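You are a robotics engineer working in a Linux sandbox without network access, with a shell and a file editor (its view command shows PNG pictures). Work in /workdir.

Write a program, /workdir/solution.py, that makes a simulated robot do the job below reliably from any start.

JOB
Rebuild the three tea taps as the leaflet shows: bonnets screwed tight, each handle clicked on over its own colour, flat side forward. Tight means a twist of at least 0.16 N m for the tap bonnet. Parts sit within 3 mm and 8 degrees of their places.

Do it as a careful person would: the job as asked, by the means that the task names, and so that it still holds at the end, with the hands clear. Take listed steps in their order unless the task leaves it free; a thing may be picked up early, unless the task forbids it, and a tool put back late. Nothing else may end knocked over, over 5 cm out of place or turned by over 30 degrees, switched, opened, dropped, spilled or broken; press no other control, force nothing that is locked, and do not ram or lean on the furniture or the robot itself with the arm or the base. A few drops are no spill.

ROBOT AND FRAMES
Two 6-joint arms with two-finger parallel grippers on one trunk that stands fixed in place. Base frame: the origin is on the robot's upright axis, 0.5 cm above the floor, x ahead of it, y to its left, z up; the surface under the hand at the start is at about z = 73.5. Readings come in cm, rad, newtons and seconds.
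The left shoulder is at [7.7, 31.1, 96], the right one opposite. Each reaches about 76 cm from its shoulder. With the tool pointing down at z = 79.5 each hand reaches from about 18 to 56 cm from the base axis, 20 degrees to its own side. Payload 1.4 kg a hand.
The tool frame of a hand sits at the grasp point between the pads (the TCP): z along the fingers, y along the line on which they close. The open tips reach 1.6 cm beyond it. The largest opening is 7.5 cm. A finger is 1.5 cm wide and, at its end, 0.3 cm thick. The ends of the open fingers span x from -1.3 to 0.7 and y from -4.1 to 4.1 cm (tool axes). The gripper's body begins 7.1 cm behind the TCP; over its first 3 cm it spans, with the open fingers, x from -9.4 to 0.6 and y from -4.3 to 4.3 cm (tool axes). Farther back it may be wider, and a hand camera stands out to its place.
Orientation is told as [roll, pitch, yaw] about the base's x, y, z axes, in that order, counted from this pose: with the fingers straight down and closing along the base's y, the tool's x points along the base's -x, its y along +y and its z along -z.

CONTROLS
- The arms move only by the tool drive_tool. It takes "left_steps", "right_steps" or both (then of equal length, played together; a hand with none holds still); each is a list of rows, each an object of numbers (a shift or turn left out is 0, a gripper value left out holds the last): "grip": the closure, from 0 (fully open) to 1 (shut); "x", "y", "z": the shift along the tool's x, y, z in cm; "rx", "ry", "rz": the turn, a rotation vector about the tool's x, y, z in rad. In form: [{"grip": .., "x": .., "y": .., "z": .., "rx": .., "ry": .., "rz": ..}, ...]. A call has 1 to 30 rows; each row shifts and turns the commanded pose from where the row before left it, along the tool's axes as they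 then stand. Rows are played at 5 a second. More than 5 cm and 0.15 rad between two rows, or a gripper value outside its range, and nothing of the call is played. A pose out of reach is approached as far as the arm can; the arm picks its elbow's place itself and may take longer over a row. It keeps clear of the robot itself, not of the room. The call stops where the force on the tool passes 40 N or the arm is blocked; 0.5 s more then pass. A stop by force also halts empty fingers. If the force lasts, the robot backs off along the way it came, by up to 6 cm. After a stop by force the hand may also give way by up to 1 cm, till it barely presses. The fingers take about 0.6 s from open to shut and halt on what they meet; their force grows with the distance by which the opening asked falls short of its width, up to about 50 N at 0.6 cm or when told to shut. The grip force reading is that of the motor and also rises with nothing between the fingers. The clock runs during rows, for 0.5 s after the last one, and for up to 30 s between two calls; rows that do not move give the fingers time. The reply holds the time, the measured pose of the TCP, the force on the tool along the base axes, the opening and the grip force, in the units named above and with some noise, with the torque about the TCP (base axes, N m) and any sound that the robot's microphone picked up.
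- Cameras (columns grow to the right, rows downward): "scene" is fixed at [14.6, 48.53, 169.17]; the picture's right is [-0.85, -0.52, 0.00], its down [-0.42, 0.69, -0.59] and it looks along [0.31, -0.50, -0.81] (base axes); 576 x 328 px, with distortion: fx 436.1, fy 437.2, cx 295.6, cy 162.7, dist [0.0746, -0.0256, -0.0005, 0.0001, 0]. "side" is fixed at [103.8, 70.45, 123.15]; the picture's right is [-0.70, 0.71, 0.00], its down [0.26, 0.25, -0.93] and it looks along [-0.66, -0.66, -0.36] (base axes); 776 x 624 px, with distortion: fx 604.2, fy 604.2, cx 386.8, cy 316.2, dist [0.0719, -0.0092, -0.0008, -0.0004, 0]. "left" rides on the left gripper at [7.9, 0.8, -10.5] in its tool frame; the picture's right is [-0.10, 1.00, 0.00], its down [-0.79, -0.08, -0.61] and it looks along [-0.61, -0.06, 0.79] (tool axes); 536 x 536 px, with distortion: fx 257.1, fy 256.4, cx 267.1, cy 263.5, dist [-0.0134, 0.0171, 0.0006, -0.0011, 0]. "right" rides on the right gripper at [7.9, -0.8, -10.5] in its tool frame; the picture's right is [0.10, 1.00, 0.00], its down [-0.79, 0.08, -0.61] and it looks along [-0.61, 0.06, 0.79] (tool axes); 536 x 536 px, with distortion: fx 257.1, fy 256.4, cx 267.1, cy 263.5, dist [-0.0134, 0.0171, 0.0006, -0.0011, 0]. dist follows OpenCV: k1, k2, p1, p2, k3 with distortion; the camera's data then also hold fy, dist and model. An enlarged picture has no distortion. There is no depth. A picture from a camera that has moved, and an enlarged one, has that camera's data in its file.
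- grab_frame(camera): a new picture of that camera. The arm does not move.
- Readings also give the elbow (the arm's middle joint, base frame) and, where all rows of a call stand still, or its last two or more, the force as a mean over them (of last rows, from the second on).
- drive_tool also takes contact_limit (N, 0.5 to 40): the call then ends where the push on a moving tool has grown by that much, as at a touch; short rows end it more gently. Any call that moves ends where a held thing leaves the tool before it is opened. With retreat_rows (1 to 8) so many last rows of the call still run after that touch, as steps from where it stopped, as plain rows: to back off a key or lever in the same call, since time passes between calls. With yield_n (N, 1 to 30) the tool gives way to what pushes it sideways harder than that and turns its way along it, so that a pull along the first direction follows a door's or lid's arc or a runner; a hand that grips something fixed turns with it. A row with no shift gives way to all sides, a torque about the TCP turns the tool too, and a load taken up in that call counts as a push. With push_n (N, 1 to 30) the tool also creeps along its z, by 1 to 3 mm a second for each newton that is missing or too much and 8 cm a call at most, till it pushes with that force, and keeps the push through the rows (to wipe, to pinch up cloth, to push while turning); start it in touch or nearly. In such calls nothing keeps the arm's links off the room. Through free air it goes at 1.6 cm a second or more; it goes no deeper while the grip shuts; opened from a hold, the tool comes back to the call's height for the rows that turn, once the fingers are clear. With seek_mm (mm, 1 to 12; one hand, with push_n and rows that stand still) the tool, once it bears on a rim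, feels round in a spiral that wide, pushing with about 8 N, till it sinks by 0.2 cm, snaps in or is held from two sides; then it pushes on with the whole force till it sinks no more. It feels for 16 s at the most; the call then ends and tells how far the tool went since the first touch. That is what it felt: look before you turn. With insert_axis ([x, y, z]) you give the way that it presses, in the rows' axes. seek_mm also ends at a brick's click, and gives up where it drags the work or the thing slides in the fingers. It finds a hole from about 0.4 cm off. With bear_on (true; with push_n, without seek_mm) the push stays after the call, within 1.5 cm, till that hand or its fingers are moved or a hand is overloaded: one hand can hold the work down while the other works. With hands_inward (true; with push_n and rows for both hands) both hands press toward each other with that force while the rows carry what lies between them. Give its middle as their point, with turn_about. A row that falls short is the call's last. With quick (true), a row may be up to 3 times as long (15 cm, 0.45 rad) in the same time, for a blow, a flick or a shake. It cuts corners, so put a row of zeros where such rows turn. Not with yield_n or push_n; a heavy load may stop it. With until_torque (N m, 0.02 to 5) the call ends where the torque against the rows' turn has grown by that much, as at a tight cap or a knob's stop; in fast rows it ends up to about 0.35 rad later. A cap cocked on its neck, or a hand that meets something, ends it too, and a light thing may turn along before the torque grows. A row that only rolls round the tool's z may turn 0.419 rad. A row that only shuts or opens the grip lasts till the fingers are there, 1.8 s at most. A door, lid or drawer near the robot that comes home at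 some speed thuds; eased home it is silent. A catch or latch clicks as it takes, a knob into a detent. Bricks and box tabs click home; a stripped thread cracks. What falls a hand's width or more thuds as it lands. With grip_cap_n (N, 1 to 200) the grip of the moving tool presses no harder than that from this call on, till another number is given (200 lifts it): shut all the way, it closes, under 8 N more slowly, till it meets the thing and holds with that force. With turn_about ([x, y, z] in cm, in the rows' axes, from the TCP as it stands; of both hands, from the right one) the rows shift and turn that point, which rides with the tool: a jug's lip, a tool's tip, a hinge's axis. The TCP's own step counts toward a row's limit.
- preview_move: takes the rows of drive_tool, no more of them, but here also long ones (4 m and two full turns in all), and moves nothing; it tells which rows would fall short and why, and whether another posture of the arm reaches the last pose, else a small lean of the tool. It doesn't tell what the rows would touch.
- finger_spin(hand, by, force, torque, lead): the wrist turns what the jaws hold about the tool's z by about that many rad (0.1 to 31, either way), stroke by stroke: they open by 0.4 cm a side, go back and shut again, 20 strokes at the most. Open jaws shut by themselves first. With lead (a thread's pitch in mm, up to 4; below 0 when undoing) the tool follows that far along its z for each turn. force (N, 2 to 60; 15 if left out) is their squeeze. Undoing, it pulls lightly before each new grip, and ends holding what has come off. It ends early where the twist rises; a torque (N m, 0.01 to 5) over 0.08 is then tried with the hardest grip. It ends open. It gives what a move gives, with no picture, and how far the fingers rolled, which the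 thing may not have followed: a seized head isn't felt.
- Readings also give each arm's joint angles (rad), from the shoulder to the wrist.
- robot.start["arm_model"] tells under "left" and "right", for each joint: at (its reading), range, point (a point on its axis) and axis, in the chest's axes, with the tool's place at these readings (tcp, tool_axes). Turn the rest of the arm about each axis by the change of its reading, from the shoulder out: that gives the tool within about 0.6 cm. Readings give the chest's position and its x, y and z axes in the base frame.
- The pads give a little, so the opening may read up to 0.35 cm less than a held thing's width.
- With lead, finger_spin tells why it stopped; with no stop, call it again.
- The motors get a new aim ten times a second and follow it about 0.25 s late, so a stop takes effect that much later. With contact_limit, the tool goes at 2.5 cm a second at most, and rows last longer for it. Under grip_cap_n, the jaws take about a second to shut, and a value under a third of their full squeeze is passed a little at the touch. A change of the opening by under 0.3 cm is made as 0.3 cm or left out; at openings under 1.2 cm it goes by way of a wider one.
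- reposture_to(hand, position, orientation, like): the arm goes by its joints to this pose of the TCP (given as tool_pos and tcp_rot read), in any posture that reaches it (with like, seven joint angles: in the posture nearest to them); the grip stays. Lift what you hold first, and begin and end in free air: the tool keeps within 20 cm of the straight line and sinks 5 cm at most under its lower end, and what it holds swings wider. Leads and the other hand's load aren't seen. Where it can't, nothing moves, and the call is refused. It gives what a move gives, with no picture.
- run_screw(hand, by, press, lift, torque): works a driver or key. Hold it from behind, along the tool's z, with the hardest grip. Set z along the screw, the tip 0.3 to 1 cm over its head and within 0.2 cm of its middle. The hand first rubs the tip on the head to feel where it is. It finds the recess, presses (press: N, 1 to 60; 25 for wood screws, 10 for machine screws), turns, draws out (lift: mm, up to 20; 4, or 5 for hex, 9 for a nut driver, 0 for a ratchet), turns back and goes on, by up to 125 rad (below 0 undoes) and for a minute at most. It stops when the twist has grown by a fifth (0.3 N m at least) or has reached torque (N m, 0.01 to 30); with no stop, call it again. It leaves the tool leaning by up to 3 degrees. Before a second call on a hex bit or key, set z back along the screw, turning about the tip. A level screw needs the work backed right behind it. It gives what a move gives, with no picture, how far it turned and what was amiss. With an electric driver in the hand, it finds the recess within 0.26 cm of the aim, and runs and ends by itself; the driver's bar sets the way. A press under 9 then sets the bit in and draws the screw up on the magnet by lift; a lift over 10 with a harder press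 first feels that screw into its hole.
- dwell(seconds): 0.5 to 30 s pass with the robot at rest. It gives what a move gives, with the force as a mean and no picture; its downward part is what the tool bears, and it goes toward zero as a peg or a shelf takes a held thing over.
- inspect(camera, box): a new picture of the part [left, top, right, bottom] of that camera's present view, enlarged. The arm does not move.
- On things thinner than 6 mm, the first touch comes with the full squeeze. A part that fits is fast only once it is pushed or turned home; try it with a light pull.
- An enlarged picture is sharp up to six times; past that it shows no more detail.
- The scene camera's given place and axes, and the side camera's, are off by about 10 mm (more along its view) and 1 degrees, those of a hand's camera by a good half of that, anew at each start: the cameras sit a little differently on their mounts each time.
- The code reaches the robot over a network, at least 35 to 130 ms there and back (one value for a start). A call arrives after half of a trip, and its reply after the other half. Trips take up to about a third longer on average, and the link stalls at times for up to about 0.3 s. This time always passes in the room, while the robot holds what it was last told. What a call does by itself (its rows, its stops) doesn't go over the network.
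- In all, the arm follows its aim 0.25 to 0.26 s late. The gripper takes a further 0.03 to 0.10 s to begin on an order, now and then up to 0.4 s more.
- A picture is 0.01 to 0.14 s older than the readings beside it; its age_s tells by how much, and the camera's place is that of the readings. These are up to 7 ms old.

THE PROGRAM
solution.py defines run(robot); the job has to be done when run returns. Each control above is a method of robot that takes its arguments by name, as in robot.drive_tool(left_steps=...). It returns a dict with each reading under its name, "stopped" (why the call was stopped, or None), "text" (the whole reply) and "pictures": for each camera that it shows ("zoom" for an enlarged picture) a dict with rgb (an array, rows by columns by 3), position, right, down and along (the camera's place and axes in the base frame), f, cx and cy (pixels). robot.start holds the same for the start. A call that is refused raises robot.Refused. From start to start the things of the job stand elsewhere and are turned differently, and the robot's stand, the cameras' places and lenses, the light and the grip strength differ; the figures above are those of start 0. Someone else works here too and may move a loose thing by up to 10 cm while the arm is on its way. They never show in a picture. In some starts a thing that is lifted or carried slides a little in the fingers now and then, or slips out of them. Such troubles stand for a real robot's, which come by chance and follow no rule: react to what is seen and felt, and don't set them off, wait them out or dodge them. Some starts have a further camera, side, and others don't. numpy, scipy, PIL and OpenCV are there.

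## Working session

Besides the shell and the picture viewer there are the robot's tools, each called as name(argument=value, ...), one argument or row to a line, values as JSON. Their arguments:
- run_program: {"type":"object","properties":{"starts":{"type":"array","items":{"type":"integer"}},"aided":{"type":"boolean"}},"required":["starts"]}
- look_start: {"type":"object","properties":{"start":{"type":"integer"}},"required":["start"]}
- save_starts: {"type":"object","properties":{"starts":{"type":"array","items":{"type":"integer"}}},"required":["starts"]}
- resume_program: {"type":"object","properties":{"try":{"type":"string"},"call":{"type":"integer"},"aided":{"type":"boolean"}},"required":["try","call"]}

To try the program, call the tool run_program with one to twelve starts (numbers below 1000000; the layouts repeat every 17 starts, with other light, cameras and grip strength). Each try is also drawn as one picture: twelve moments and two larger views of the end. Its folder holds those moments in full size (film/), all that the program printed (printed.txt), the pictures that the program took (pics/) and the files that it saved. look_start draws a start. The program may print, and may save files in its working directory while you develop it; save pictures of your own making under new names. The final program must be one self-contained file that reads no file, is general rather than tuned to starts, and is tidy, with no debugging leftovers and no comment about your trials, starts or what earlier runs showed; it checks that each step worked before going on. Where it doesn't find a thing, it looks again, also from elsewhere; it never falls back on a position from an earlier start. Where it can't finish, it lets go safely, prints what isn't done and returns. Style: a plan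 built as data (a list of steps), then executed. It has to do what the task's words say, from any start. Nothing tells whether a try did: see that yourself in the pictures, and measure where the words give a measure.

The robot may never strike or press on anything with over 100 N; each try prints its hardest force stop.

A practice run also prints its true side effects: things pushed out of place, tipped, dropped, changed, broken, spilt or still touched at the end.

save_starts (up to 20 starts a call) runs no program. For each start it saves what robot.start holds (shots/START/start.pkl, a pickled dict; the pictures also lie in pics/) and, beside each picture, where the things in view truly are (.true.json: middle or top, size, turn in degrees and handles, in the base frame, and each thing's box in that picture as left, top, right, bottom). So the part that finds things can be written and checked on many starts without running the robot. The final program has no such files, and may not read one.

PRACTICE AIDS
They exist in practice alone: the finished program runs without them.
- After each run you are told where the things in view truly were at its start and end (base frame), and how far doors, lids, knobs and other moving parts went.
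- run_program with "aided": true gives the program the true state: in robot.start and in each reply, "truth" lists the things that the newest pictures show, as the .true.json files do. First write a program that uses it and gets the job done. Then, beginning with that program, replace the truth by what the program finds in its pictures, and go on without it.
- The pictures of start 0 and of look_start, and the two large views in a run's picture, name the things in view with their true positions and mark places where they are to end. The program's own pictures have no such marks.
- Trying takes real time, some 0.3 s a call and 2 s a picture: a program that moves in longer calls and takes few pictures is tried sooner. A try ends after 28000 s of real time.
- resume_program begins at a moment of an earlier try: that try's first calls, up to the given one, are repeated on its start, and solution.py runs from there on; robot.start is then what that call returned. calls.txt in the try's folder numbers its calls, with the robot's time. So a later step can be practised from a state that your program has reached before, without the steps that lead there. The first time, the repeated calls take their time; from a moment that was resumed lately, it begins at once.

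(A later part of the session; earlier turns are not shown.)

run_program(
  starts=[360,361,362,363,364,365,366,367,368,369,370,371],
  aided=true,
)

```text
start 360: the program ran to its end; ended at 1819 s after 1581 calls; force stops 0; side effects: none; picture: runs/042_start360/film.png
truly, at the start (base frame, cm): rubber seat plug middle [42.5, 34.6, 75.8], turned -90.0 degrees; white stem middle [48.5, 34.7, 76.4], turned -90.0 degrees; steel spring middle [54.5, 34.7, 75.8], turned -90.0 degrees; rubber seat plug middle [42.5, 29.1, 75.8], turned -90.0 degrees; white stem middle [48.5, 29.2, 76.4], turned -90.0 degrees; steel spring middle [54.5, 29.2, 75.8], turned -90.0 degrees; rubber seat plug middle [42.5, 23.6, 75.8], turned -90.0 degrees; white stem middle [48.5, 23.7, 76.4], turned -90.0 degrees; steel spring middle [54.5, 23.7, 75.8], turned -90.0 degrees; tap bonnet middle [55.1, -22.3, 75.9], turned -52.0 degrees; red tap handle middle [66.0, -20.8, 77.6], turned -52.0 degrees; tap bonnet middle [58.5, -26.7, 75.9], turned -52.0 degrees; yellow tap handle middle [69.3, -25.1, 77.6], turned -52.0 degrees; tap bonnet middle [61.8, -31.0, 75.9], turned -52.0 degrees; green tap handle middle [62.6, -16.5, 77.6], turned -52.0 degrees; blue drain board middle [48.5, 29.2, 74.2], turned -90.0 degrees
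truly, at the end (base frame, cm): rubber seat plug middle [51.3, -5.8, 81.6], turned -163.0 degrees; white stem middle [51.3, -5.8, 84.2], turned -134.0 degrees; steel spring middle [48.9, 13.1, 83.9], turned -102.0 degrees; rubber seat plug middle [50.1, 3.7, 81.6], turned -123.0 degrees; white stem middle [50.1, 3.7, 84.2], turned -124.0 degrees; steel spring middle [51.2, -5.8, 83.9], turned -133.0 degrees; rubber seat plug middle [49.0, 13.1, 81.6], turned -114.0 degrees; white stem middle [49.0, 13.1, 84.2], turned -103.0 degrees; steel spring middle [50.1, 3.7, 83.9], turned -111.0 degrees; tap bonnet middle [49.0, 13.1, 83.9], turned -3.0 degrees; red tap handle middle [49.0, 13.1, 88.7], turned -83.0 degrees; tap bonnet middle [50.1, 3.7, 83.9], turned -16.0 degrees; yellow tap handle middle [50.1, 3.7, 88.7], turned -84.0 degrees; tap bonnet middle [51.3, -5.8, 83.9], turned 6.0 degrees; green tap handle middle [51.3, -5.8, 88.7], turned -83.0 degrees; blue drain board middle [48.5, 29.2, 74.2], turned -90.0 degrees

start 361: the program ran to its end; ended at 1823 s after 1615 calls; force stops 0; side effects: none; picture: runs/042_start361/film.png
truly, at the start (base frame, cm): rubber seat plug middle [44.4, 37.3, 76.6], turned -79.0 degrees; white stem middle [50.3, 38.4, 77.3], turned -79.0 degrees; steel spring middle [56.2, 39.6, 76.6], turned -79.0 degrees; rubber seat plug middle [45.5, 31.9, 76.6], turned -79.0 degrees; white stem middle [51.3, 33.0, 77.3], turned -79.0 degrees; steel spring middle [57.2, 34.2, 76.6], turned -79.0 degrees; rubber seat plug middle [46.5, 26.5, 76.6], turned -79.0 degrees; white stem middle [52.4, 27.6, 77.3], turned -79.0 degrees; steel spring middle [58.3, 28.8, 76.6], turned -79.0 degrees; tap bonnet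 middle [43.3, -18.2, 76.7], turned -71.0 degrees; red tap handle middle [54.0, -20.3, 78.4], turned -71.0 degrees; tap bonnet middle [45.1, -23.4, 76.7], turned -71.0 degrees; yellow tap handle middle [55.9, -25.5, 78.4], turned -71.0 degrees; tap bonnet middle [46.9, -28.6, 76.7], turned -71.0 degrees; green tap handle middle [52.2, -15.1, 78.4], turned -71.0 degrees; kitchen roll middle [54.7, 55.2, 85.9], turned -83.0 degrees
truly, at the end (base frame, cm): rubber seat plug middle [49.9, 13.9, 82.4], turned -113.0 degrees; white stem middle [49.9, 13.9, 85.1], turned -123.0 degrees; steel spring middle [49.9, 13.9, 84.7], turned -103.0 degrees; rubber seat plug middle [51.0, 4.5, 82.4], turned -114.0 degrees; white stem middle [51.0, 4.5, 85.1], turned -125.0 degrees; steel spring middle [52.0, -5.0, 84.7], turned -132.0 degrees; rubber seat plug middle [52.1, -5.0, 82.4], turned -102.0 degrees; white stem middle [52.1, -5.0, 85.1], turned -128.0 degrees; steel spring middle [51.0, 4.5, 84.7], turned -134.0 degrees; tap bonnet middle [49.9, 13.9, 84.7], turned -34.0 degrees; red tap handle middle [49.9, 13.9, 89.5], turned -84.0 degrees; tap bonnet middle [52.0, -5.0, 84.7], turned -48.0 degrees; yellow tap handle middle [51.0, 4.5, 89.5], turned -84.0 degrees; tap bonnet middle [51.0, 4.5, 84.7], turned 5.0 degrees; green tap handle middle [52.0, -5.0, 89.5], turned -84.0 degrees; blue drain board middle [51.3, 33.0, 75.0], turned -79.0 degrees

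start 362: the program ran to its end; ended at 1738 s after 1597 calls; force stops 1, the hardest at 40 N; side effects: none; picture: runs/042_start362/film.png
truly, at the start (base frame, cm): rubber seat plug middle [47.6, 31.9, 75.2], turned -85.0 degrees; white stem middle [53.5, 32.4, 75.8], turned -85.0 degrees; steel spring middle [59.5, 33.0, 75.2], turned -85.0 degrees; rubber seat plug middle [48.1, 26.4, 75.2], turned -85.0 degrees; white stem middle [54.0, 27.0, 75.8], turned -85.0 degrees; steel spring middle [60.0, 27.5, 75.2], turned -85.0 degrees; rubber seat plug middle [48.6, 20.9, 75.2], turned -85.0 degrees; white stem middle [54.6, 21.5, 75.8], turned -85.0 degrees; steel spring middle [60.5, 22.1, 75.2], turned -85.0 degrees; tap bonnet middle [42.3, -24.4, 75.3], turned -100.0 degrees; red tap handle middle [50.7, -31.4, 77.0], turned -100.0 degrees; tap bonnet middle [41.4, -29.8, 75.3], turned -100.0 degrees; yellow tap handle middle [49.8, -36.8, 77.0], turned -100.0 degrees; tap bonnet middle [40.5, -35.2, 75.3], turned -100.0 degrees; green tap handle middle [51.7, -26.0, 77.0], turned -100.0 degrees; kitchen roll middle [55.3, 48.6, 84.5], turned -87.0 degrees
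truly, at the end (base frame, cm): rubber seat plug middle [48.2, 7.6, 81.0], turned -117.0 degrees; white stem middle [48.8, -2.0, 83.6], turned -127.0 degrees; steel spring middle [48.2, 7.5, 83.3], turned -105.0 degrees; rubber seat plug middle [48.8, -1.9, 81.0], turned -116.0 degrees; white stem middle [49.4, -11.4, 83.6], turned -125.0 degrees; steel spring middle [49.4, -11.5, 83.3], turned -120.0 degrees; rubber seat plug middle [49.3, -11.4, 81.0], turned -114.0 degrees; white stem middle [48.2, 7.6, 83.6], turned -106.0 degrees; steel spring middle [48.8, -2.0, 83.3], turned -137.0 degrees; tap bonnet middle [48.2, 7.6, 83.3], turned -97.0 degrees; red tap handle middle [48.2, 7.6, 88.1], turned -86.0 degrees; tap bonnet middle [48.8, -1.9, 83.3], turned -97.0 degrees; yellow tap handle middle [48.8, -1.9, 88.1], turned -87.0 degrees; tap bonnet middle [49.3, -11.4, 83.3], turned -85.0 degrees; green tap handle middle [49.3, -11.4, 88.1], turned -87.0 degrees; blue peg board middle [46.3, -30.7, 73.9], turned -100.0 degrees

start 363: the program ran to its end; ended at 3346 s after 2226 calls; force stops 0; side effects: none; picture: runs/042_start363/film.png
truly, at the start (base frame, cm): rubber seat plug middle [38.6, 32.7, 75.2], turned -70.0 degrees; white stem middle [44.3, 34.7, 75.9], turned -70.0 degrees; steel spring middle [49.9, 36.7, 75.2], turned -70.0 degrees; rubber seat plug middle [40.4, 27.5, 75.2], turned -70.0 degrees; white stem middle [46.1, 29.5, 75.9], turned -70.0 degrees; steel spring middle [51.7, 31.5, 75.2], turned -70.0 degrees; rubber seat plug middle [42.3, 22.3, 75.2], turned -70.0 degrees; white stem middle [47.9, 24.3, 75.9], turned -70.0 degrees; steel spring middle [53.6, 26.3, 75.2], turned -70.0 degrees; tap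 bonnet middle [44.8, -21.1, 75.3], turned -93.0 degrees; red tap handle middle [54.0, -27.0, 77.0], turned -93.0 degrees; tap bonnet middle [44.5, -26.6, 75.3], turned -93.0 degrees; yellow tap handle middle [53.8, -32.5, 77.0], turned -93.0 degrees; tap bonnet middle [44.3, -32.1, 75.3], turned -93.0 degrees; green tap handle middle [54.3, -21.5, 77.0], turned -93.0 degrees; blue drain board middle [46.1, 29.5, 73.6], turned -70.0 degrees
truly, at the end (base frame, cm): rubber seat plug middle [48.1, 9.4, 81.0], turned -82.0 degrees; white stem middle [48.1, 9.4, 83.7], turned -108.0 degrees; steel spring middle [48.2, 9.4, 83.3], turned -137.0 degrees; rubber seat plug middle [48.6, -0.1, 81.1], turned -109.0 degrees; white stem middle [49.3, -4.9, 74.3], turned 168.0 degrees; steel spring middle [49.1, -9.6, 83.3], turned -138.0 degrees; rubber seat plug middle [49.1, -9.5, 81.0], turned -95.0 degrees; white stem middle [49.1, -9.5, 83.7], turned -106.0 degrees; steel spring middle [49.4, -5.1, 74.3], turned -155.0 degrees; tap bonnet middle [48.1, 9.4, 83.4], turned -85.0 degrees; red tap handle middle [48.1, 9.4, 88.1], turned -86.0 degrees; tap bonnet middle [49.1, -9.6, 83.4], turned -112.0 degrees; yellow tap handle middle [53.7, -32.5, 77.0], turned -93.0 degrees; tap bonnet middle [44.2, -32.1, 75.3], turned -93.0 degrees; green tap handle middle [49.1, -9.6, 88.1], turned -87.0 degrees; blue drain board middle [46.1, 29.5, 73.6], turned -70.0 degrees
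Giving up on a step: no stem for the yellow tap is to be found
Not done: fit yellow spring
Not done: fit yellow bonnet
Not done: tighten yellow bonnet
Not done: fit yellow handle
Not done: click yellow handle

start 364: the program ran to its end; ended at 1741 s after 1491 calls; force stops 0; side effects: none; picture: runs/042_start364/film.png
truly, at the start (base frame, cm): rubber seat plug middle [34.0, 33.2, 77.2], turned -86.0 degrees; white stem middle [40.0, 33.6, 77.8], turned -86.0 degrees; steel spring middle [45.9, 34.1, 77.2], turned -86.0 degrees; rubber seat plug middle [34.4, 27.7, 77.2], turned -86.0 degrees; white stem middle [40.4, 28.2, 77.8], turned -86.0 degrees; steel spring middle [46.3, 28.6, 77.2], turned -86.0 degrees; rubber seat plug middle [34.8, 22.2, 77.2], turned -86.0 degrees; white stem middle [40.8, 22.7, 77.8], turned -86.0 degrees; steel spring middle [46.7, 23.1, 77.2], turned -86.0 degrees; tap bonnet middle [51.5, -17.7, 77.3], turned -82.0 degrees; red tap handle middle [61.7, -21.8, 79.0], turned -82.0 degrees; tap bonnet middle [52.3, -23.2, 77.3], turned -82.0 degrees; yellow tap handle middle [62.5, -27.3, 79.0], turned -82.0 degrees; tap bonnet middle [53.1, -28.6, 77.3], turned -82.0 degrees; green tap handle middle [60.9, -16.4, 79.0], turned -82.0 degrees; blue drain board middle [40.4, 28.2, 75.6], turned -86.0 degrees
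truly, at the end (base frame, cm): rubber seat plug middle [52.6, 1.6, 83.0], turned 178.0 degrees; white stem middle [51.8, 11.0, 85.6], turned -116.0 degrees; steel spring middle [51.7, 11.0, 85.3], turned -144.0 degrees; rubber seat plug middle [51.8, 11.0, 83.0], turned -115.0 degrees; white stem middle [52.6, 1.6, 85.6], turned -126.0 degrees; steel spring middle [52.5, 1.6, 85.3], turned -116.0 degrees; rubber seat plug middle [53.3, -7.9, 83.0], turned -123.0 degrees; white stem middle [53.4, -7.9, 85.6], turned -63.0 degrees; steel spring middle [53.3, -7.8, 85.3], turned -104.0 degrees; tap bonnet middle [53.3, -7.9, 85.3], turned -71.0 degrees; red tap handle middle [51.7, 11.0, 90.0], turned -85.0 degrees; tap bonnet middle [52.5, 1.6, 85.3], turned -65.0 degrees; yellow tap handle middle [52.5, 1.6, 90.0], turned -85.0 degrees; tap bonnet middle [51.7, 11.0, 85.3], turned -38.0 degrees; green tap handle middle [53.3, -7.9, 90.0], turned -85.0 degrees; blue drain board middle [40.4, 28.2, 75.6], turned -86.0 degrees

start 365: the program ran to its end; ended at 1587 s after 1523 calls; force stops 0; side effects: none; picture: runs/042_start365/film.png
truly, at the start (base frame, cm): rubber seat plug middle [41.1, 36.1, 77.0], turned -106.0 degrees; white stem middle [46.8, 34.4, 77.7], turned -106.0 degrees; steel spring middle [52.6, 32.7, 77.0], turned -106.0 degrees; rubber seat plug middle [39.5, 30.8, 77.0], turned -106.0 degrees; white stem middle [45.3, 29.1, 77.7], turned -106.0 degrees; steel spring middle [51.0, 27.4, 77.0], turned -106.0 degrees; rubber seat plug middle [38.0, 25.5, 77.0], turned -106.0 degrees; white stem middle [43.7, 23.8, 77.7], turned -106.0 degrees; steel spring middle [49.5, 22.1, 77.0], turned -106.0 degrees; tap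 bonnet middle [55.1, -19.9, 77.1], turned -79.0 degrees; red tap handle middle [65.5, -23.4, 78.8], turned -79.0 degrees; tap bonnet middle [56.2, -25.3, 77.1], turned -79.0 degrees; yellow tap handle middle [66.6, -28.8, 78.8], turned -79.0 degrees; tap bonnet middle [57.3, -30.7, 77.1], turned -79.0 degrees; green tap handle middle [64.4, -18.0, 78.8], turned -79.0 degrees; blue drain board middle [45.3, 29.1, 75.4], turned -106.0 degrees
truly, at the end (base frame, cm): rubber seat plug middle [48.9, -1.2, 82.8], turned -164.0 degrees; white stem middle [49.5, -10.7, 85.5], turned 172.0 degrees; steel spring middle [48.2, 8.3, 85.1], turned -116.0 degrees; rubber seat plug middle [48.3, 8.3, 82.8], turned -137.0 degrees; white stem middle [48.9, -1.2, 85.5], turned -155.0 degrees; steel spring middle [49.4, -10.7, 85.1], turned -156.0 degrees; rubber seat plug middle [49.5, -10.7, 82.8], turned -136.0 degrees; white stem middle [48.3, 8.3, 85.5], turned -138.0 degrees; steel spring middle [48.9, -1.3, 85.1], turned -137.0 degrees; tap bonnet middle [49.5, -10.7, 85.2], turned -64.0 degrees; red tap handle middle [48.3, 8.3, 89.9], turned -87.0 degrees; tap bonnet middle [48.3, 8.3, 85.2], turned -39.0 degrees; yellow tap handle middle [48.9, -1.2, 89.9], turned -87.0 degrees; tap bonnet middle [48.9, -1.2, 85.2], turned -29.0 degrees; green tap handle middle [49.5, -10.7, 89.9], turned -87.0 degrees; blue drain board middle [45.3, 29.1, 75.4], turned -106.0 degrees

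start 366: the program ran to its end; ended at 1794 s after 1580 calls; force stops 0; side effects: none; picture: runs/042_start366/film.png
truly, at the start (base frame, cm): rubber seat plug middle [39.2, 31.5, 76.5], turned -89.0 degrees; white stem middle [45.2, 31.6, 77.1], turned -89.0 degrees; steel spring middle [51.2, 31.8, 76.5], turned -89.0 degrees; rubber seat plug middle [39.3, 26.0, 76.5], turned -89.0 degrees; white stem middle [45.3, 26.1, 77.1], turned -89.0 degrees; steel spring middle [51.3, 26.3, 76.5], turned -89.0 degrees; rubber seat plug middle [39.4, 20.5, 76.5], turned -89.0 degrees; white stem middle [45.4, 20.6, 77.1], turned -89.0 degrees; steel spring middle [51.4, 20.8, 76.5], turned -89.0 degrees; tap bonnet middle [53.0, -23.0, 76.6], turned -96.0 degrees; red tap handle middle [61.8, -29.5, 78.3], turned -96.0 degrees; tap bonnet middle [52.4, -28.5, 76.6], turned -96.0 degrees; yellow tap handle middle [61.3, -34.9, 78.3], turned -96.0 degrees; tap bonnet middle [51.8, -33.9, 76.6], turned -96.0 degrees; green tap handle middle [62.4, -24.0, 78.3], turned -96.0 degrees; kitchen roll middle [57.8, 49.1, 85.8], turned -88.0 degrees
truly, at the end (base frame, cm): rubber seat plug middle [49.9, 8.2, 82.3], turned -120.0 degrees; white stem middle [49.9, 8.3, 84.9], turned -119.0 degrees; steel spring middle [50.0, 8.2, 84.6], turned -108.0 degrees; rubber seat plug middle [50.3, -1.3, 82.3], turned -88.0 degrees; white stem middle [50.2, -1.2, 84.9], turned -118.0 degrees; steel spring middle [50.3, -1.3, 84.6], turned -129.0 degrees; rubber seat plug middle [50.6, -10.7, 82.3], turned -119.0 degrees; white stem middle [50.7, -10.7, 84.9], turned -85.0 degrees; steel spring middle [50.5, -10.8, 84.6], turned -120.0 degrees; tap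 bonnet middle [50.6, -10.8, 84.6], turned -78.0 degrees; red tap handle middle [49.9, 8.2, 89.3], turned 92.0 degrees; tap bonnet middle [49.9, 8.2, 84.6], turned -55.0 degrees; yellow tap handle middle [50.3, -1.3, 89.3], turned -88.0 degrees; tap bonnet middle [50.3, -1.3, 84.6], turned -48.0 degrees; green tap handle middle [50.6, -10.8, 89.3], turned -88.0 degrees; blue drain board middle [45.3, 26.1, 74.9], turned -89.0 degrees

start 367: the program ran to its end; ended at 1719 s after 1473 calls; force stops 0; side effects: none; picture: runs/042_start367/film.png
truly, at the start (base frame, cm): rubber seat plug middle [52.2, 29.7, 76.3], turned -102.0 degrees; white stem middle [58.0, 28.5, 76.9], turned -102.0 degrees; steel spring middle [63.9, 27.3, 76.3], turned -102.0 degrees; rubber seat plug middle [51.1, 24.3, 76.3], turned -102.0 degrees; white stem middle [56.9, 23.1, 76.9], turned -102.0 degrees; steel spring middle [62.8, 21.9, 76.3], turned -102.0 degrees; rubber seat plug middle [50.0, 18.9, 76.3], turned -102.0 degrees; white stem middle [55.8, 17.7, 76.9], turned -102.0 degrees; steel spring middle [61.7, 16.6, 76.3], turned -102.0 degrees; tap bonnet middle [42.5, -26.3, 76.4], turned -115.0 degrees; red tap handle middle [48.7, -35.4, 78.1], turned -115.0 degrees; tap bonnet middle [40.1, -31.3, 76.4], turned -115.0 degrees; yellow tap handle middle [46.4, -40.3, 78.1], turned -115.0 degrees; tap bonnet middle [37.8, -36.3, 76.4], turned -115.0 degrees; green tap handle middle [51.1, -30.4, 78.1], turned -115.0 degrees; blue peg board middle [44.6, -33.5, 75.0], turned -115.0 degrees
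truly, at the end (base frame, cm): rubber seat plug middle [50.5, -13.1, 82.1], turned -150.0 degrees; white stem middle [50.5, -13.1, 84.7], turned -153.0 degrees; steel spring middle [51.4, 6.0, 84.4], turned -113.0 degrees; rubber seat plug middle [50.9, -3.6, 82.1], turned -133.0 degrees; white stem middle [51.0, -3.7, 84.7], turned -137.0 degrees; steel spring middle [50.5, -13.1, 84.4], turned -145.0 degrees; rubber seat plug middle [51.3, 5.8, 82.1], turned -122.0 degrees; white stem middle [51.3, 5.9, 84.7], turned -123.0 degrees; steel spring middle [50.9, -3.7, 84.4], turned -133.0 degrees; tap bonnet middle [51.3, 5.9, 84.4], turned -119.0 degrees; red tap handle middle [51.3, 5.9, 89.2], turned -92.0 degrees; tap bonnet middle [50.9, -3.6, 84.4], turned -104.0 degrees; yellow tap handle middle [50.9, -3.6, 89.2], turned -92.0 degrees; tap bonnet middle [50.5, -13.1, 84.4], turned -87.0 degrees; green tap handle middle [50.5, -13.1, 89.2], turned -92.0 degrees; blue peg board middle [44.6, -33.4, 75.0], turned -115.0 degrees

start 368: the program ran to its end; ended at 1664 s after 1443 calls; force stops 0; side effects: none; picture: runs/042_start368/film.png
truly, at the start (base frame, cm): rubber seat plug middle [54.9, 26.5, 76.6], turned -97.0 degrees; white stem middle [60.9, 25.8, 77.3], turned -97.0 degrees; steel spring middle [66.9, 25.1, 76.6], turned -97.0 degrees; rubber seat plug middle [54.3, 21.0, 76.6], turned -97.0 degrees; white stem middle [60.3, 20.3, 77.3], turned -97.0 degrees; steel spring middle [66.2, 19.6, 76.6], turned -97.0 degrees; rubber seat plug middle [53.7, 15.6, 76.6], turned -97.0 degrees; white stem middle [59.6, 14.9, 77.3], turned -97.0 degrees; steel spring middle [65.6, 14.2, 76.6], turned -97.0 degrees; tap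 bonnet middle [41.5, -29.1, 76.7], turned -113.0 degrees; red tap handle middle [48.1, -37.9, 78.4], turned -113.0 degrees; tap bonnet middle [39.4, -34.2, 76.7], turned -113.0 degrees; yellow tap handle middle [46.0, -42.9, 78.4], turned -113.0 degrees; tap bonnet middle [37.2, -39.2, 76.7], turned -113.0 degrees; green tap handle middle [50.3, -32.8, 78.4], turned -113.0 degrees; blue peg board middle [44.0, -36.1, 75.3], turned -113.0 degrees
truly, at the end (base frame, cm): rubber seat plug middle [50.3, -6.3, 82.4], turned -136.0 degrees; white stem middle [49.6, -15.7, 85.1], turned -143.0 degrees; steel spring middle [49.7, -15.7, 84.7], turned -142.0 degrees; rubber seat plug middle [50.9, 3.3, 82.4], turned -118.0 degrees; white stem middle [50.3, -6.2, 85.1], turned -124.0 degrees; steel spring middle [50.3, -6.3, 84.7], turned -144.0 degrees; rubber seat plug middle [49.6, -15.7, 82.4], turned -104.0 degrees; tap bonnet middle [51.0, 3.3, 84.7], turned -94.0 degrees; red tap handle middle [51.0, 3.3, 89.5], turned -94.0 degrees; tap bonnet middle [50.3, -6.2, 84.7], turned -94.0 degrees; yellow tap handle middle [50.3, -6.2, 89.5], turned -94.0 degrees; tap bonnet middle [49.6, -15.7, 84.7], turned -87.0 degrees; green tap handle middle [49.6, -15.7, 89.5], turned -94.0 degrees; blue peg board middle [43.9, -36.1, 75.3], turned -113.0 degrees; kitchen roll middle [63.4, 43.0, 85.9], turned -94.0 degrees; box of nitrile gloves middle [57.2, -56.8, 77.7], turned -4.0 degrees

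start 369: the program ran to its end; ended at 2228 s after 1809 calls; force stops 0; side effects: none; picture: runs/042_start369/film.png
truly, at the start (base frame, cm): rubber seat plug middle [53.2, 30.0, 76.0], turned -73.0 degrees; white stem middle [58.9, 31.8, 76.7], turned -73.0 degrees; steel spring middle [64.7, 33.6, 76.0], turned -73.0 degrees; rubber seat plug middle [54.9, 24.8, 76.0], turned -73.0 degrees; white stem middle [60.6, 26.6, 76.7], turned -73.0 degrees; steel spring middle [66.3, 28.4, 76.0], turned -73.0 degrees; rubber seat plug middle [56.5, 19.5, 76.0], turned -73.0 degrees; white stem middle [62.2, 21.3, 76.7], turned -73.0 degrees; steel spring middle [68.0, 23.1, 76.0], turned -73.0 degrees; tap bonnet middle [37.6, -25.7, 76.1], turned -89.0 degrees; red tap handle middle [47.2, -31.1, 77.8], turned -89.0 degrees; tap bonnet middle [37.7, -31.2, 76.1], turned -89.0 degrees; yellow tap handle middle [47.2, -36.6, 77.8], turned -89.0 degrees; tap bonnet middle [37.7, -36.7, 76.1], turned -89.0 degrees; green tap handle middle [47.1, -25.6, 77.8], turned -89.0 degrees; blue peg board middle [42.7, -31.1, 74.7], turned -89.0 degrees
truly, at the end (base frame, cm): rubber seat plug middle [50.5, -2.7, 81.8], turned -109.0 degrees; white stem middle [50.5, -2.7, 84.5], turned -125.0 degrees; steel spring middle [50.5, -2.7, 84.1], turned -119.0 degrees; rubber seat plug middle [50.7, -12.3, 81.8], turned -121.0 degrees; white stem middle [50.9, -3.1, 75.1], turned -138.0 degrees; steel spring middle [50.8, -2.9, 75.1], turned -144.0 degrees; rubber seat plug middle [50.3, 6.8, 81.8], turned -89.0 degrees; white stem middle [50.2, 6.8, 84.5], turned -75.0 degrees; steel spring middle [50.3, 6.9, 84.1], turned -178.0 degrees; tap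 bonnet middle [50.3, 6.8, 84.2], turned -114.0 degrees; red tap handle middle [50.3, 6.8, 88.9], turned -88.0 degrees; tap bonnet middle [50.5, -2.7, 84.2], turned -100.0 degrees; yellow tap handle middle [50.5, -2.7, 88.9], turned -89.0 degrees; tap bonnet middle [37.7, -36.7, 76.1], turned -89.0 degrees; green tap handle middle [47.1, -25.6, 77.8], turned -89.0 degrees; blue peg board middle [42.6, -31.1, 74.7], turned -89.0 degrees
Giving up on a step: no stem for the green tap is to be found
Not done: fit green spring
Not done: fit green bonnet
Not done: tighten green bonnet
Not done: fit green handle
Not done: click green handle

start 370: the program ran to its end; ended at 2692 s after 1983 calls; force stops 0; side effects: none; picture: runs/042_start370/film.png
truly, at the start (base frame, cm): rubber seat plug middle [47.9, 24.7, 75.8], turned -61.0 degrees; white stem middle [53.2, 27.6, 76.4], turned -61.0 degrees; steel spring middle [58.4, 30.5, 75.8], turned -61.0 degrees; rubber seat plug middle [50.6, 19.9, 75.8], turned -61.0 degrees; white stem middle [55.9, 22.8, 76.4], turned -61.0 degrees; steel spring middle [61.1, 25.7, 75.8], turned -61.0 degrees; rubber seat plug middle [53.3, 15.1, 75.8], turned -61.0 degrees; white stem middle [58.5, 18.0, 76.4], turned -61.0 degrees; steel spring middle [63.8, 20.9, 75.8], turned -61.0 degrees; tap bonnet middle [52.0, -22.4, 75.9], turned -89.0 degrees; red tap handle middle [61.7, -27.7, 77.6], turned -89.0 degrees; tap bonnet middle [52.2, -27.9, 75.9], turned -89.0 degrees; yellow tap handle middle [61.8, -33.2, 77.6], turned -89.0 degrees; tap bonnet middle [52.3, -33.4, 75.9], turned -89.0 degrees; green tap handle middle [61.5, -22.2, 77.6], turned -89.0 degrees; kitchen roll middle [62.4, 45.3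, 85.1], turned -91.0 degrees
truly, at the end (base frame, cm): rubber seat plug middle [52.1, 5.0, 81.6], turned -75.0 degrees; white stem middle [51.9, -4.5, 84.2], turned -106.0 degrees; steel spring middle [51.7, -13.9, 83.9], turned -111.0 degrees; rubber seat plug middle [51.9, -4.5, 81.6], turned -81.0 degrees; white stem middle [52.1, 5.0, 84.2], turned 151.0 degrees; steel spring middle [51.9, -4.6, 83.9], turned -121.0 degrees; rubber seat plug middle [51.8, -14.0, 81.6], turned -91.0 degrees; white stem middle [51.7, -14.0, 84.2], turned -102.0 degrees; steel spring middle [63.2, -34.6, 75.1], turned -152.0 degrees; tap bonnet middle [52.0, -22.4, 75.9], turned -89.0 degrees; red tap handle middle [61.6, -27.7, 77.6], turned -89.0 degrees; tap bonnet middle [51.7, -14.0, 83.9], turned -102.0 degrees; yellow tap handle middle [51.9, -4.5, 88.6], turned -91.0 degrees; tap bonnet middle [51.9, -4.5, 83.9], turned -14.0 degrees; green tap handle middle [51.7, -14.0, 88.6], turned -91.0 degrees; kitchen roll middle [62.4, 45.3, 85.1], turned -91.0 degrees
Giving up on a step: no spring for the red tap is to be found
Not done: fit red spring
Not done: fit red bonnet
Not done: tighten red bonnet
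Not done: fit red handle
Not done: click red handle

start 371: the program ran to its end; ended at 1662 s after 1525 calls; force stops 0; side effects: none; picture: runs/042_start371/film.png
truly, at the start (base frame, cm): rubber seat plug middle [40.7, 32.8, 75.6], turned -47.0 degrees; white stem middle [45.1, 36.9, 76.2], turned -47.0 degrees; steel spring middle [49.5, 41.0, 75.6], turned -47.0 degrees; rubber seat plug middle [44.4, 28.8, 75.6], turned -47.0 degrees; white stem middle [48.8, 32.9, 76.2], turned -47.0 degrees; steel spring middle [53.2, 36.9, 75.6], turned -47.0 degrees; rubber seat plug middle [48.2, 24.7, 75.6], turned -47.0 degrees; white stem middle [52.6, 28.8, 76.2], turned -47.0 degrees; steel spring middle [57.0, 32.9, 75.6], turned -47.0 degrees; tap bonnet middle [50.2, -17.7, 75.7], turned -100.0 degrees; red tap handle middle [58.7, -24.7, 77.4], turned -100.0 degrees; tap bonnet middle [49.3, -23.1, 75.7], turned -100.0 degrees; yellow tap handle middle [57.8, -30.1, 77.4], turned -100.0 degrees; tap bonnet middle [48.4, -28.5, 75.7], turned -100.0 degrees; green tap handle middle [59.6, -19.3, 77.4], turned -100.0 degrees; kitchen roll middle [55.6, 54.0, 84.9], turned -84.0 degrees
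truly, at the end (base frame, cm): rubber seat plug middle [50.5, 12.7, 81.4], turned -76.0 degrees; white stem middle [50.5, 12.7, 84.0], turned -84.0 degrees; steel spring middle [50.4, 12.7, 83.7], turned -128.0 degrees; rubber seat plug middle [51.5, 3.3, 81.4], turned -74.0 degrees; white stem middle [51.4, 3.3, 84.0], turned -94.0 degrees; steel spring middle [52.5, -6.2, 83.7], turned -115.0 degrees; rubber seat plug middle [52.5, -6.2, 81.4], turned -73.0 degrees; white stem middle [52.5, -6.2, 84.0], turned -81.0 degrees; steel spring middle [51.5, 3.3, 83.7], turned -71.0 degrees; tap bonnet middle [50.5, 12.7, 83.7], turned -84.0 degrees; red tap handle middle [50.5, 12.7, 88.5], turned -84.0 degrees; tap bonnet middle [52.5, -6.2, 83.7], turned -74.0 degrees; yellow tap handle middle [51.5, 3.3, 88.5], turned -84.0 degrees; tap bonnet middle [51.5, 3.3, 83.7], turned -84.0 degrees; green tap handle middle [52.5, -6.2, 88.5], turned -83.0 degrees; blue drain board middle [48.8, 32.9, 74.0], turned -47.0 degrees
```

```bash
cd /workdir; export OMP_NUM_THREADS=1; python3 dev/rec.py '042_start36[39]' 170 | cut -c1-200 | head -70; python3 dev/rec.py '042_start370' 170 | cut -c1-200| head -30; cat dev/rel3.py
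```

```text
== 363
121 fit plug r: <127 plug not where> ?plu [3@149 .82 0°] l0/13/0.1
551 fit spring y: thud651 <655 a part did not stay> ?ste [3@680 .41 94°] [10@721 .57 98°] r4/118/15. <728 stem not where> ?ste [10@790 .35 100°] [19@839 .46 100°] <1129 n
== 369
402 fit spring g: thud461 <465 a part did not stay> ?ste [13@530 .42 105°] [22@566 .46 98°] <849 no stem for to be found> <855 no stem for to be found> <861 no stem for t
1011 fit spring r: <1016 spring not where> ?spr [2@1034 .51 5°] l8/23/0.3
== 370
119 fit plug r: <124 plug not where> ?plu [1@138 .80 1°] l0/28/0.1
627 fit spring r: thud686 <690 a part did not stay> ?ste [1@704 .53 97°] [10@753 .70 102°] l4/103/9.4 <772 fingers missed stem> l4/-72/16. l4/103/4.3 <790 stem not where>
"""rel3.py GLOB..: rattle (yaw change) at spring releases"""
import sys;sys.path.insert(0,'/workdir/dev')
from v import *
import pickle
R=[]
for d in sorted(sum([glob.glob('/workdir/runs/'+g) for g in sys.argv[1:]],[])):
    L=log(d.split('/')[-1]);TR=lambda k:(L[k].get('truth') or L[k].get('r',{}).get('truth') or [])
    for i in range(10,len(L)-4):
        e,p=L[i],L[i-1]
        if e['kind']=='move' and p['kind']=='pic' and 1.3<p['w']<1.6 and e['r'][e['side']+'_grip_width']>2 and any(n=='spring' and on==e['side'] for n,on,*_ in p['parts']):
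            pad=carry(p['read']@p['skew'],(-.1,0,1.25))
            def tr(k,n):
                X=[t for t in TR(k) if n in t['name'] and norm((pad-t['centre'])*(1,1,.5))<2.5];return X[0] if X else None
            a,b,c,f=tr(i-1,'spring'),tr(i-1,'stem'),tr(i+2,'spring'),tr(i+2,'stem')
            if not(a and b): continue
            at=[a_ for n,on,a_,_ in p['parts'] if on==e['side']][0];bel=inv(p['places']['stand'])@p['read']@p['skew']@at
            fl=not(c and f) or f['tilt']>10
            w=lambda x:abs((x+180)%360-180)
            M=[m for m in L[i-12:i] if m['kind']=='move']
            R.append(dict(run=d[-12:],i=i,fling=fl,ys=99 if fl else w(c['yaw']-a['yaw']),yt=99 if fl else w(f['yaw']-b['yaw']),gap=a['centre'][2]-b['centre'][2]+.3,drop=np.nan if fl else a['centre'][2]-c['centre'][2],ecc=norm(np.subtract(a['centre'],b['centre'])[:2]),ts=a['tilt'],tt=b['tilt'],z=bel[2,3],w=p['w'],dq=(M[-1]['aim']-M[-1]['read'])[2,3] if M else np.nan))
pickle.dump(R,open('/workdir/tmp/rel3.pkl','wb'))
print(len(R),sum(r['fling'] for r in R))
def tab(key,f=lambda x:round(x,1),R=R):
    print(key)
    for v in sorted({f(r[key]) for r in R if r[key]==r[key]}):
        G=[r for r in R if f(r[key])==v];y=np.array([r['ys'] for r in G])
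        print('  %5.2f n %3d fling %2d  yaw>=3 %.2f  >=8 %.2f'%(v,len(G),sum(r['fling'] for r in G),(y>=3).mean(),(y>=8).mean()))
tab('tt');U=[r for r in R if r['tt']<2]
for k in('gap','drop','ecc','ts','z'): tab(k,R=U)
for r in U:
    if r['fling']: print({k:(round(float(v),2) if not isinstance(v,str) else v) for k,v in r.items()})
```

```bash
cd /workdir; export OMP_NUM_THREADS=1; python3 dev/rel3.py '042_*' | tail -40; cat dev/st.sh; bash dev/st.sh 042_start363 625 656 | cut -c1-170
```

```text
36 3
tt
   0.00 n  30 fling  2  yaw>=3 0.07  >=8 0.07
   1.00 n   3 fling  1  yaw>=3 0.33  >=8 0.33
   2.00 n   2 fling  0  yaw>=3 0.00  >=8 0.00
   8.00 n   1 fling  0  yaw>=3 0.00  >=8 0.00
gap
  -0.10 n   1 fling  0  yaw>=3 0.00  >=8 0.00
   0.00 n  14 fling  1  yaw>=3 0.07  >=8 0.07
   0.10 n  11 fling  2  yaw>=3 0.18  >=8 0.18
   0.20 n   4 fling  0  yaw>=3 0.00  >=8 0.00
   0.30 n   3 fling  0  yaw>=3 0.00  >=8 0.00
drop
   0.00 n   9 fling  0  yaw>=3 0.00  >=8 0.00
   0.10 n  10 fling  0  yaw>=3 0.00  >=8 0.00
   0.20 n   8 fling  0  yaw>=3 0.00  >=8 0.00
   0.30 n   3 fling  0  yaw>=3 0.00  >=8 0.00
ecc
   0.00 n   9 fling  0  yaw>=3 0.00  >=8 0.00
   0.10 n  24 fling  3  yaw>=3 0.12  >=8 0.12
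ts
   0.00 n  10 fling  0  yaw>=3 0.00  >=8 0.00
   1.00 n  21 fling  3  yaw>=3 0.14  >=8 0.14
   2.00 n   2 fling  0  yaw>=3 0.00  >=8 0.00
z
   9.20 n   1 fling  0  yaw>=3 0.00  >=8 0.00
   9.30 n  11 fling  1  yaw>=3 0.09  >=8 0.09
   9.40 n  11 fling  0  yaw>=3 0.00  >=8 0.00
   9.50 n  10 fling  2  yaw>=3 0.20  >=8 0.20
{'run': '042_start363', 'i': 651.0, 'fling': 1.0, 'ys': 99.0, 'yt': 99.0, 'gap': 0.1, 'drop': nan, 'ecc': 0.14, 'ts': 1.0, 'tt': 1.0, 'z': 9.52, 'w': 1.45, 'dq': -0.74}
{'run': '042_start369', 'i': 461.0, 'fling': 1.0, 'ys': 99.0, 'yt': 99.0, 'gap': 0.0, 'drop': nan, 'ecc': 0.14, 'ts': 1.0, 'tt': 0.0, 'z': 9.34, 'w': 1.46, 'dq': -0.83}
{'run': '042_start370', 'i': 686.0, 'fling': 1.0, 'ys': 99.0, 'yt': 99.0, 'gap': 0.1, 'drop': nan, 'ecc': 0.1, 'ts': 1.0, 'tt': 0.0, 'z': 9.54, 'w': 1.43, 'dq': -0.61}
#!/bin/bash
# st.sh RUN first last: story of the steps that begin in this range of calls
awk -v a=$2 -v b=$3 '/^STEP/{on=($4>=a&&$4<=b)} on' /workdir/runs/$1/out.txt | grep -v "look\|servo\|  lower\|SCAN\| tw \| push " | sed 's/  */ /g' | cut -c1-${4:-110} | awk '/ease/{e=$0;n++;next} {if(e){print n" x"e;e="";n=0};print}'
STEP 11 call 656 fit spring yellow attempt 1
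 SEARCH stem [-0.02 0.08 9.03]
 REGAIN 662 [ 0.02 0.02 0.04 0.06 -0. 0. ] 3.94
 REGAIN 664 [ 0. -0. 0. -0. -0. -0.] 5.76
 examine 668 stem stand 0.39 86 moved [-1.23 -0.06 -0.09] [ -3.72 -35.95 28.2 ] alt 37 TRUE [48.1, 9.4, 83.7] 
 REGAIN 669 [-0.1 0.05 -0.13 -0.23 -0.17 -0.01] 7.46
 REGAIN 673 [-0.05 0.07 0.01 -0.06 -0.23 -0.02] 7.46
 REGAIN 677 [-0.01 -0.04 0.11 0.06 -0. 0.11] 7.46
 REGAIN 681 [-0.02 0.02 -0.08 0. -0.17 -0.01] 7.46
 REGAIN 683 [-0.03 -0.04 0.03 0.11 -0. 0. ] 3.94
 REGAIN 687 [-0.05 0.01 -0.03 0.23 -0.06 0.06] 7.45
 REGAIN 691 [-0.07 -0. 0.05 0.02 0.04 0. ] 7.45
 REGAIN 694 [-0.02 0.05 0.03 0.1 0.06 -0.05] 7.46
 REGAIN 698 [-0.04 -0.01 -0.03 -0.23 -0.06 -0. ] 7.46
 REGAIN 700 [-0.01 -0.01 0.01 0. 0.06 -0. ] 7.45
 REGAIN 704 [-0.04 -0. -0.02 0.06 -0.11 0. ] 7.45
 REGAIN 706 [-0.01 0.02 0.01 -0.01 0. -0.06] 7.46
 REGAIN 710 [-0.07 -0.02 -0.12 -0.14 -0.06 0.28] 7.46
 REGAIN 712 [ 0. -0.01 0.02 0. -0. 0. ] 7.45
 REGAIN 716 [-0. 0.02 -0.02 0.11 0.06 -0. ] 7.45
 REGAIN 718 [ 0. 0.01 0.01 -0.02 0.12 -0.11] 7.46
 examine 722 stem stand 0.66 65 moved [-0.01 -0. -0.02] [0.46 0.23 0.17] alt 0 TRUE [49.3, -4.9, 74.3] tilt 98
 EASIEST left 4 -177 -180 inf
 EASIEST right 4 118 -30 15.40
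 REGAIN 723 [-0.04 -0.01 -0.1 0. -0.18 0.11] 7.46
 examine 728 stem stand -0.00 0 moved [0. 0. 0.] [-0. -0. 0.] alt 0 TRUE [49.3, -4.9, 74.3] tilt 98 yaw 168.0 
TROUBLE 728 the stem is not where it was
```

```bash
cd /workdir; cat dev/x5.py; cat dev/x8.py; ls runs | cut -c1-3 | uniq -c | tr '\n' ' '; bash dev/st.sh 042_start363 551 560 150| tail -22
```

```text
PLAN[:] = [s for s in PLAN if s.action == 'survey'] + [Step(a, p, t) for t in reversed(TAPS) for a, p in (('fit', 'plug'), ('seat', 'plug'), ('fit', 'stem'), ('cycle', 'spring'))]
ATTEMPTS = 2
def dev_lost(*a): pass
def tr(name, spot):
    e = LOG[-1]
    T = [t for t in e.get('truth') or e.get('r', {}).get('truth') or [] if name in t['name'] and norm(spot - t['centre']) < 4]
    return T[0] if T else None
def cycle(self, name, tap):
    hand = self.fetch(self.spares(name, tap), [tap]); part = hand.held
    goal = hand.insert(tap)
    spot = carry(hand.places['stand'], (0, TAPS[tap], 10.5))
    for n in range(16):
        hand.ease_down(goal)
        a0, b0 = tr('stem', spot), tr('spring', spot)
        at = inv(hand.places['stand']) @ hand.where(part)
        hand.grip(3.1)
        part.on, part.at, part.tap = 'stand', at, tap
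        hand.picture()
        a, b = tr('stem', spot), tr('spring', spot)
        ok = a and b and a['tilt'] < 12
        say('CYC', '%.1f/t%d' % (b0['centre'][2] - a0['centre'][2] + .33, a0['tilt']) + ('' if ok else '!!'), at[:3, 3])
        if not ok or n == 15: break
        part.at = flat_pose(*at[:2, 3], 9.3, yaw_of(at))
        hand.grip(0, 18)
        part.on, part.at, part.tap = hand.side, inv(hand.tool) @ hand.where(part), None
        part.at[1, 3] -= carry(part.at, UP * part.kind.hold)[1]
        part.at = about(PAD, align(part.at[:3, 2], unit(part.at[:3, 2] * (1, 0, 1)))) @ part.at
        goal = in_tap(tap, 9.3, yaw_of(inv(hand.places['stand']) @ hand.where(part))) @ inv(part.at)
        hand.go(raised(hand.tool, 0.6), step=0.3)
    hand.go(raised(hand.tool, 5), step=0.5)
Job.cycle = cycle
# experiment: spring and bonnet put on and taken off again and again
BUDGET = 2700
PLAN[:] = [s for s in PLAN if s.part in (None, 'plug', 'stem')] + [Step('cycle', 'spring', None)]
def cycle(self, *_):
    live = list(TAPS)
    def once(name, tap):
        hand = self.fetch(name, tap, [tap])
        part, seated = hand.held, hand.insert(tap)
        if name == 'spring':
            self.part_in('stem', tap).sprung = True
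            hand.ease_down(seated, self.part_in('stem', tap))
        else: hand.relax()
        hand.leave_in(tap)
        return part.sits and self.part_in('stem', tap).sits
    for tap in ('red', 'yellow', 'green'):
        for n in range(8):
            say('STEP', 99, 'call', len(LOG), 'fit spring', tap, 'attempt 0')
            try: ok = once('spring', tap)
            except Trouble as t:
                say('TROUBLE', len(LOG) - 1, t); ok = any(h.held for h in self.hands)
                for h in self.hands: h.back_off()
            say('CYC', tap, n, ok)
            if not ok: break
        if any(h.held for h in self.hands): self.clear_hands()
        elif ok:
            with contextlib.suppress(Trouble):
                hand = self.fetch('bonnet', tap, [tap])
                for n in range(2):
                    say('STEP', 99, 'call', len(LOG), 'fit bonnet', tap, 'attempt 0')
                    hand.insert(tap)
                    if n < 1: hand.go(raised(hand.tool, 4.5), step=0.3)
                hand.relax(); hand.leave_in(tap)
            if any(h.held for h in self.hands): self.clear_hands()
Job.cycle = cycle
Job.survey = functools.cache(Job.survey)
      1 002       1 003       1 004       1 005       3 006       2 007       3 008       1 009       3 010       6 011       4 012       3 013       4 014       3 015       6 016       3 017       4 018       3 019       3 020       6 021       6 022      12 023       6 024       1 025      12 026       6 027       2 028       6 029      12 030      12 031      12 032       1 033       1 034       1 035       1 036       4 037       3 038       2 039      12 040      12 041      12 042  steer 636 0 [-0.06 -0.06 0.05] [-0.3 0.6 0.8] 0 [0.32 0.24 0.05]
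1 x ease 0.03 [-0.06 -0.06 0.08] 0.40
 steer 636 0 [-0.06 -0.06 0.12] [-0.3 0.6 0.8] 0 [0.32 0.24 0.05]
 steer 637 0 [-0.06 -0.06 0.07] [-0.1 -0.2 1.1] 0 [0.32 0.22 0.03]
 steer 638 0 [-0.04 -0.09 0.07] [-0.2 0.5 0.7] 0 [0.39 0.3 0.12]
 steer 639 0 [-0.02 -0.11 -0.04] [-0.6 1. 1.9] 0 [0.39 0.3 0.12]
1 x ease -0.04 [-0.02 -0.11 -0.08] 0.50
 steer 639 0 [-0.02 -0.11 0.02] [-0.6 1. 1.9] 0 [0.39 0.3 0.12]
1 x ease -0.10 [-0.02 -0.11 -0.08] 0.50
 examine 640 spring left 0.46 119 moved [-0. 0.02 -0. ] [-0.49 0.18 0. ] alt 0 TRUE [48.6, -0.3, 83.3] tilt 1 yaw -127.0 d [-0.2 -0.9 0.6]
 steer 643 0 [ 0.04 -0.06 1.2 ] [ 0.6 -0.2 1. ] 0 [0.47 0.04 0. ]
 steer 644 0 [-0.09 0.03 0.88] [ 0.6 -0.6 0.6] 0 [ 0.26 -0.24 0.02]
 steer 645 0 [-0.03 -0. 0.53] [0.3 0.3 0.4] 0 [ 0.24 -0.23 0.05]
 steer 646 0 [ 0.03 -0.04 0.34] [0.6 0.2 0.1] 0 [ 0.24 -0.23 0.06]
 steer 647 0 [-0.04 0. 0.01] [-0.5 0. 1. ] 0 [ 0.22 -0.28 0.04]
1 x ease 0.12 [-0.04 0. 0.13] 0.36
 examine 648 spring left 0.42 233 moved [-0.04 0.02 0.03] [ 0.03 0.05 -0.01] alt 0 TRUE [48.6, -0.2, 83.5] tilt 1 yaw -126.0 d [-0.3 -0.8 0.6]
 SWAY 649 [ 0.02 -0.1 -0.02] 0.35 TRUE [48.5, -0.1, 83.7] tilt 1 yaw -120.0 d [-0.1 -1. 0.5]
 !! 651 695.10 None thud
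 examine 654 spring stand 0.10 201 moved [-0.03 -0.02 -0.31] [ 0.49 -0.03 -1.01] alt 0 TRUE [49.1, -9.6, 83.3] tilt 0 yaw -138.0 d [-0.8 8.5 0.7]
 examine 655 stem stand 0.20 118 moved [ 0.24 -0.11 0.07] [10.15 9.15 29.72] alt 6 TRUE [49.0, -9.5, 83.7] tilt 0 yaw -106.0 d [-0.3 8.4 0.7]
TROUBLE 655 a part did not stay in the yellow tap
```

```bash
cd /workdir; bash dev/st.sh 042_start369 402 403 150| tail -16;  bash dev/st.sh 042_start370 627 628 150| tail -16; sed -n 648,656p runs/042_start363/calls.txt | cut -c1-250
```

```text
 LOWERED 0 0 10.35
 examine 450 spring left 0.51 278 moved [-0.02 0.02 0.01] [ 0.22 0.34 -0. ] alt 0 TRUE [50.8, -12.1, 85.2] tilt 1 yaw -120.0 d [ 0.3 0.1 -0. ]
 steer 451 0 [0.1 0.15 0.83] [-0.8 0.6 0.1] 0 [ 0.09 -0.05 0.1 ]
 steer 452 0 [0.13 0.05 0.85] [0. 0.5 0.8] 0 [0.3 0.14 0.11]
 steer 453 0 [ 0.11 -0.02 0.53] [ 0.1 -0.6 -0.4] 0 [0.24 0.05 0.13]
 steer 454 0 [0.01 0.07 0.09] [-0.1 0. 0. ] 0 [0.19 0.01 0.15]
 steer 455 0 [0.03 0.06 0.08] [ 1. 0.4 -0.6] 0 [0.21 0.07 0.18]
 steer 456 0 [0.05 0.02 0.07] [-0.2 -0.7 1.1] 0 [0.22 0.06 0.17]
 steer 457 0 [-0.01 -0.05 -0.12] [-1.5 1.3 0.1] 0 [ 0.21 -0.02 0.21]
1 x ease 0.12 [-0.01 -0.05 -0. ] 0.21
 examine 458 spring left 0.45 252 moved [ 0.03 0.03 -0.02] [ 1.39 0.48 -0.1 ] alt 0 TRUE [50.7, -12.3, 84.2] tilt 1 yaw -120.0 d [0.3 0.1 0. ]
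 SWAY 459 [ 0.31 0.07 -0.04] 0.80 TRUE [50.8, -12.2, 84.5] tilt 0 yaw -122.0 d [ 0.3 -0.1 -0.1]
 !! 461 483.70 None thud
 examine 464 spring stand 0.06 262 moved [0.02 0.01 0.01] [ 0.31 -0.34 -1.74] alt 0 TRUE [50.8, -2.9, 75.1] tilt 91 yaw -144.0 d [ 0.2 -9.3 9.3]
 examine 465 stem stand 0.20 102 moved [-0.15 0.17 0.14] [ 8.32 4.47 30.28] alt 17 TRUE [50.5, -2.7, 84.5] tilt 0 yaw -129.0 d [ 0.3 -9.4 0.2]
TROUBLE 465 a part did not stay in the green tap
 examine 672 spring left 0.33 239 moved [ 0.03 -0.02 -0. ] [-0.93 -1.53 -0.11] alt 0 TRUE [52.0, 5.1, 83.8] tilt 0 yaw -111.0 d [ 0. -0.2 0. ]
 steer 675 0 [ 0.23 -0.07 0.92] [-2.7 1.5 -0.3] 0 [0.01 0.23 0.13]
 steer 676 0 [ 0.31 -0.11 0.94] [-0.3 0.5 0.6] 0 [0.14 0.57 0.18]
 steer 677 0 [-0. 0.05 0.42] [0.6 0. 0.6] 0 [-0.08 0.09 0.13]
 steer 678 0 [0.02 0.04 0.33] [0.9 0.3 0.8] 0 [0.01 0.3 0.16]
 steer 679 0 [-0.07 0.07 0.09] [1.1 0. 1.1] 0 [0.04 0.29 0.1 ]
 steer 680 0 [-0.01 0.05 0.11] [-0.1 0.4 0.7] 0 [0.05 0.35 0.13]
 steer 681 0 [0.01 0.04 0.06] [-0.2 -0.1 0. ] 0 [0.08 0.46 0.16]
 steer 682 0 [-0.05 0.03 -0.08] [-1.4 1. 0.8] 0 [0.09 0.17 0.14]
1 x ease 0.12 [-0.05 0.03 0.04] 0.19
 examine 683 spring left 0.33 262 moved [0.03 0. 0.14] [ 1.11 0.72 -0.01] alt 0 TRUE [52.0, 5.0, 84.0] tilt 1 yaw -112.0 d [ 0.1 -0.1 0.1]
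 SWAY 684 [ 0.01 0.03 -0.02] 0.39 TRUE [52.1, 5.0, 84.2] tilt 0 yaw -91.0 d [ 0. -0.1 -0.1]
 !! 686 706.30 None thud
 examine 689 spring stand 0.11 240 moved [0.06 0.09 0.41] [-3.82 1.05 1.23] alt 0 TRUE [51.9, -4.6, 83.9] tilt 0 yaw -121.0 d [0.2 9.6 0.7]
 examine 690 stem stand 0.18 76 moved [ 0.03 -0.49 -0.56] [ 11.6 -40.95 1.44] alt 37 TRUE [51.9, -4.5, 84.2] tilt 0 yaw -106.0 d [ 0.2 8.9 -0.5]
TROUBLE 690 a part did not stay in the red tap
648 691.9 s drive_tool
649 692.0 s inspect
650 693.3 s inspect
651 693.8 s inspect
652 695.1 s drive_tool
653 696.9 s drive_tool
654 697.0 s inspect
655 697.5 s inspect
656 698.6 s inspect
```

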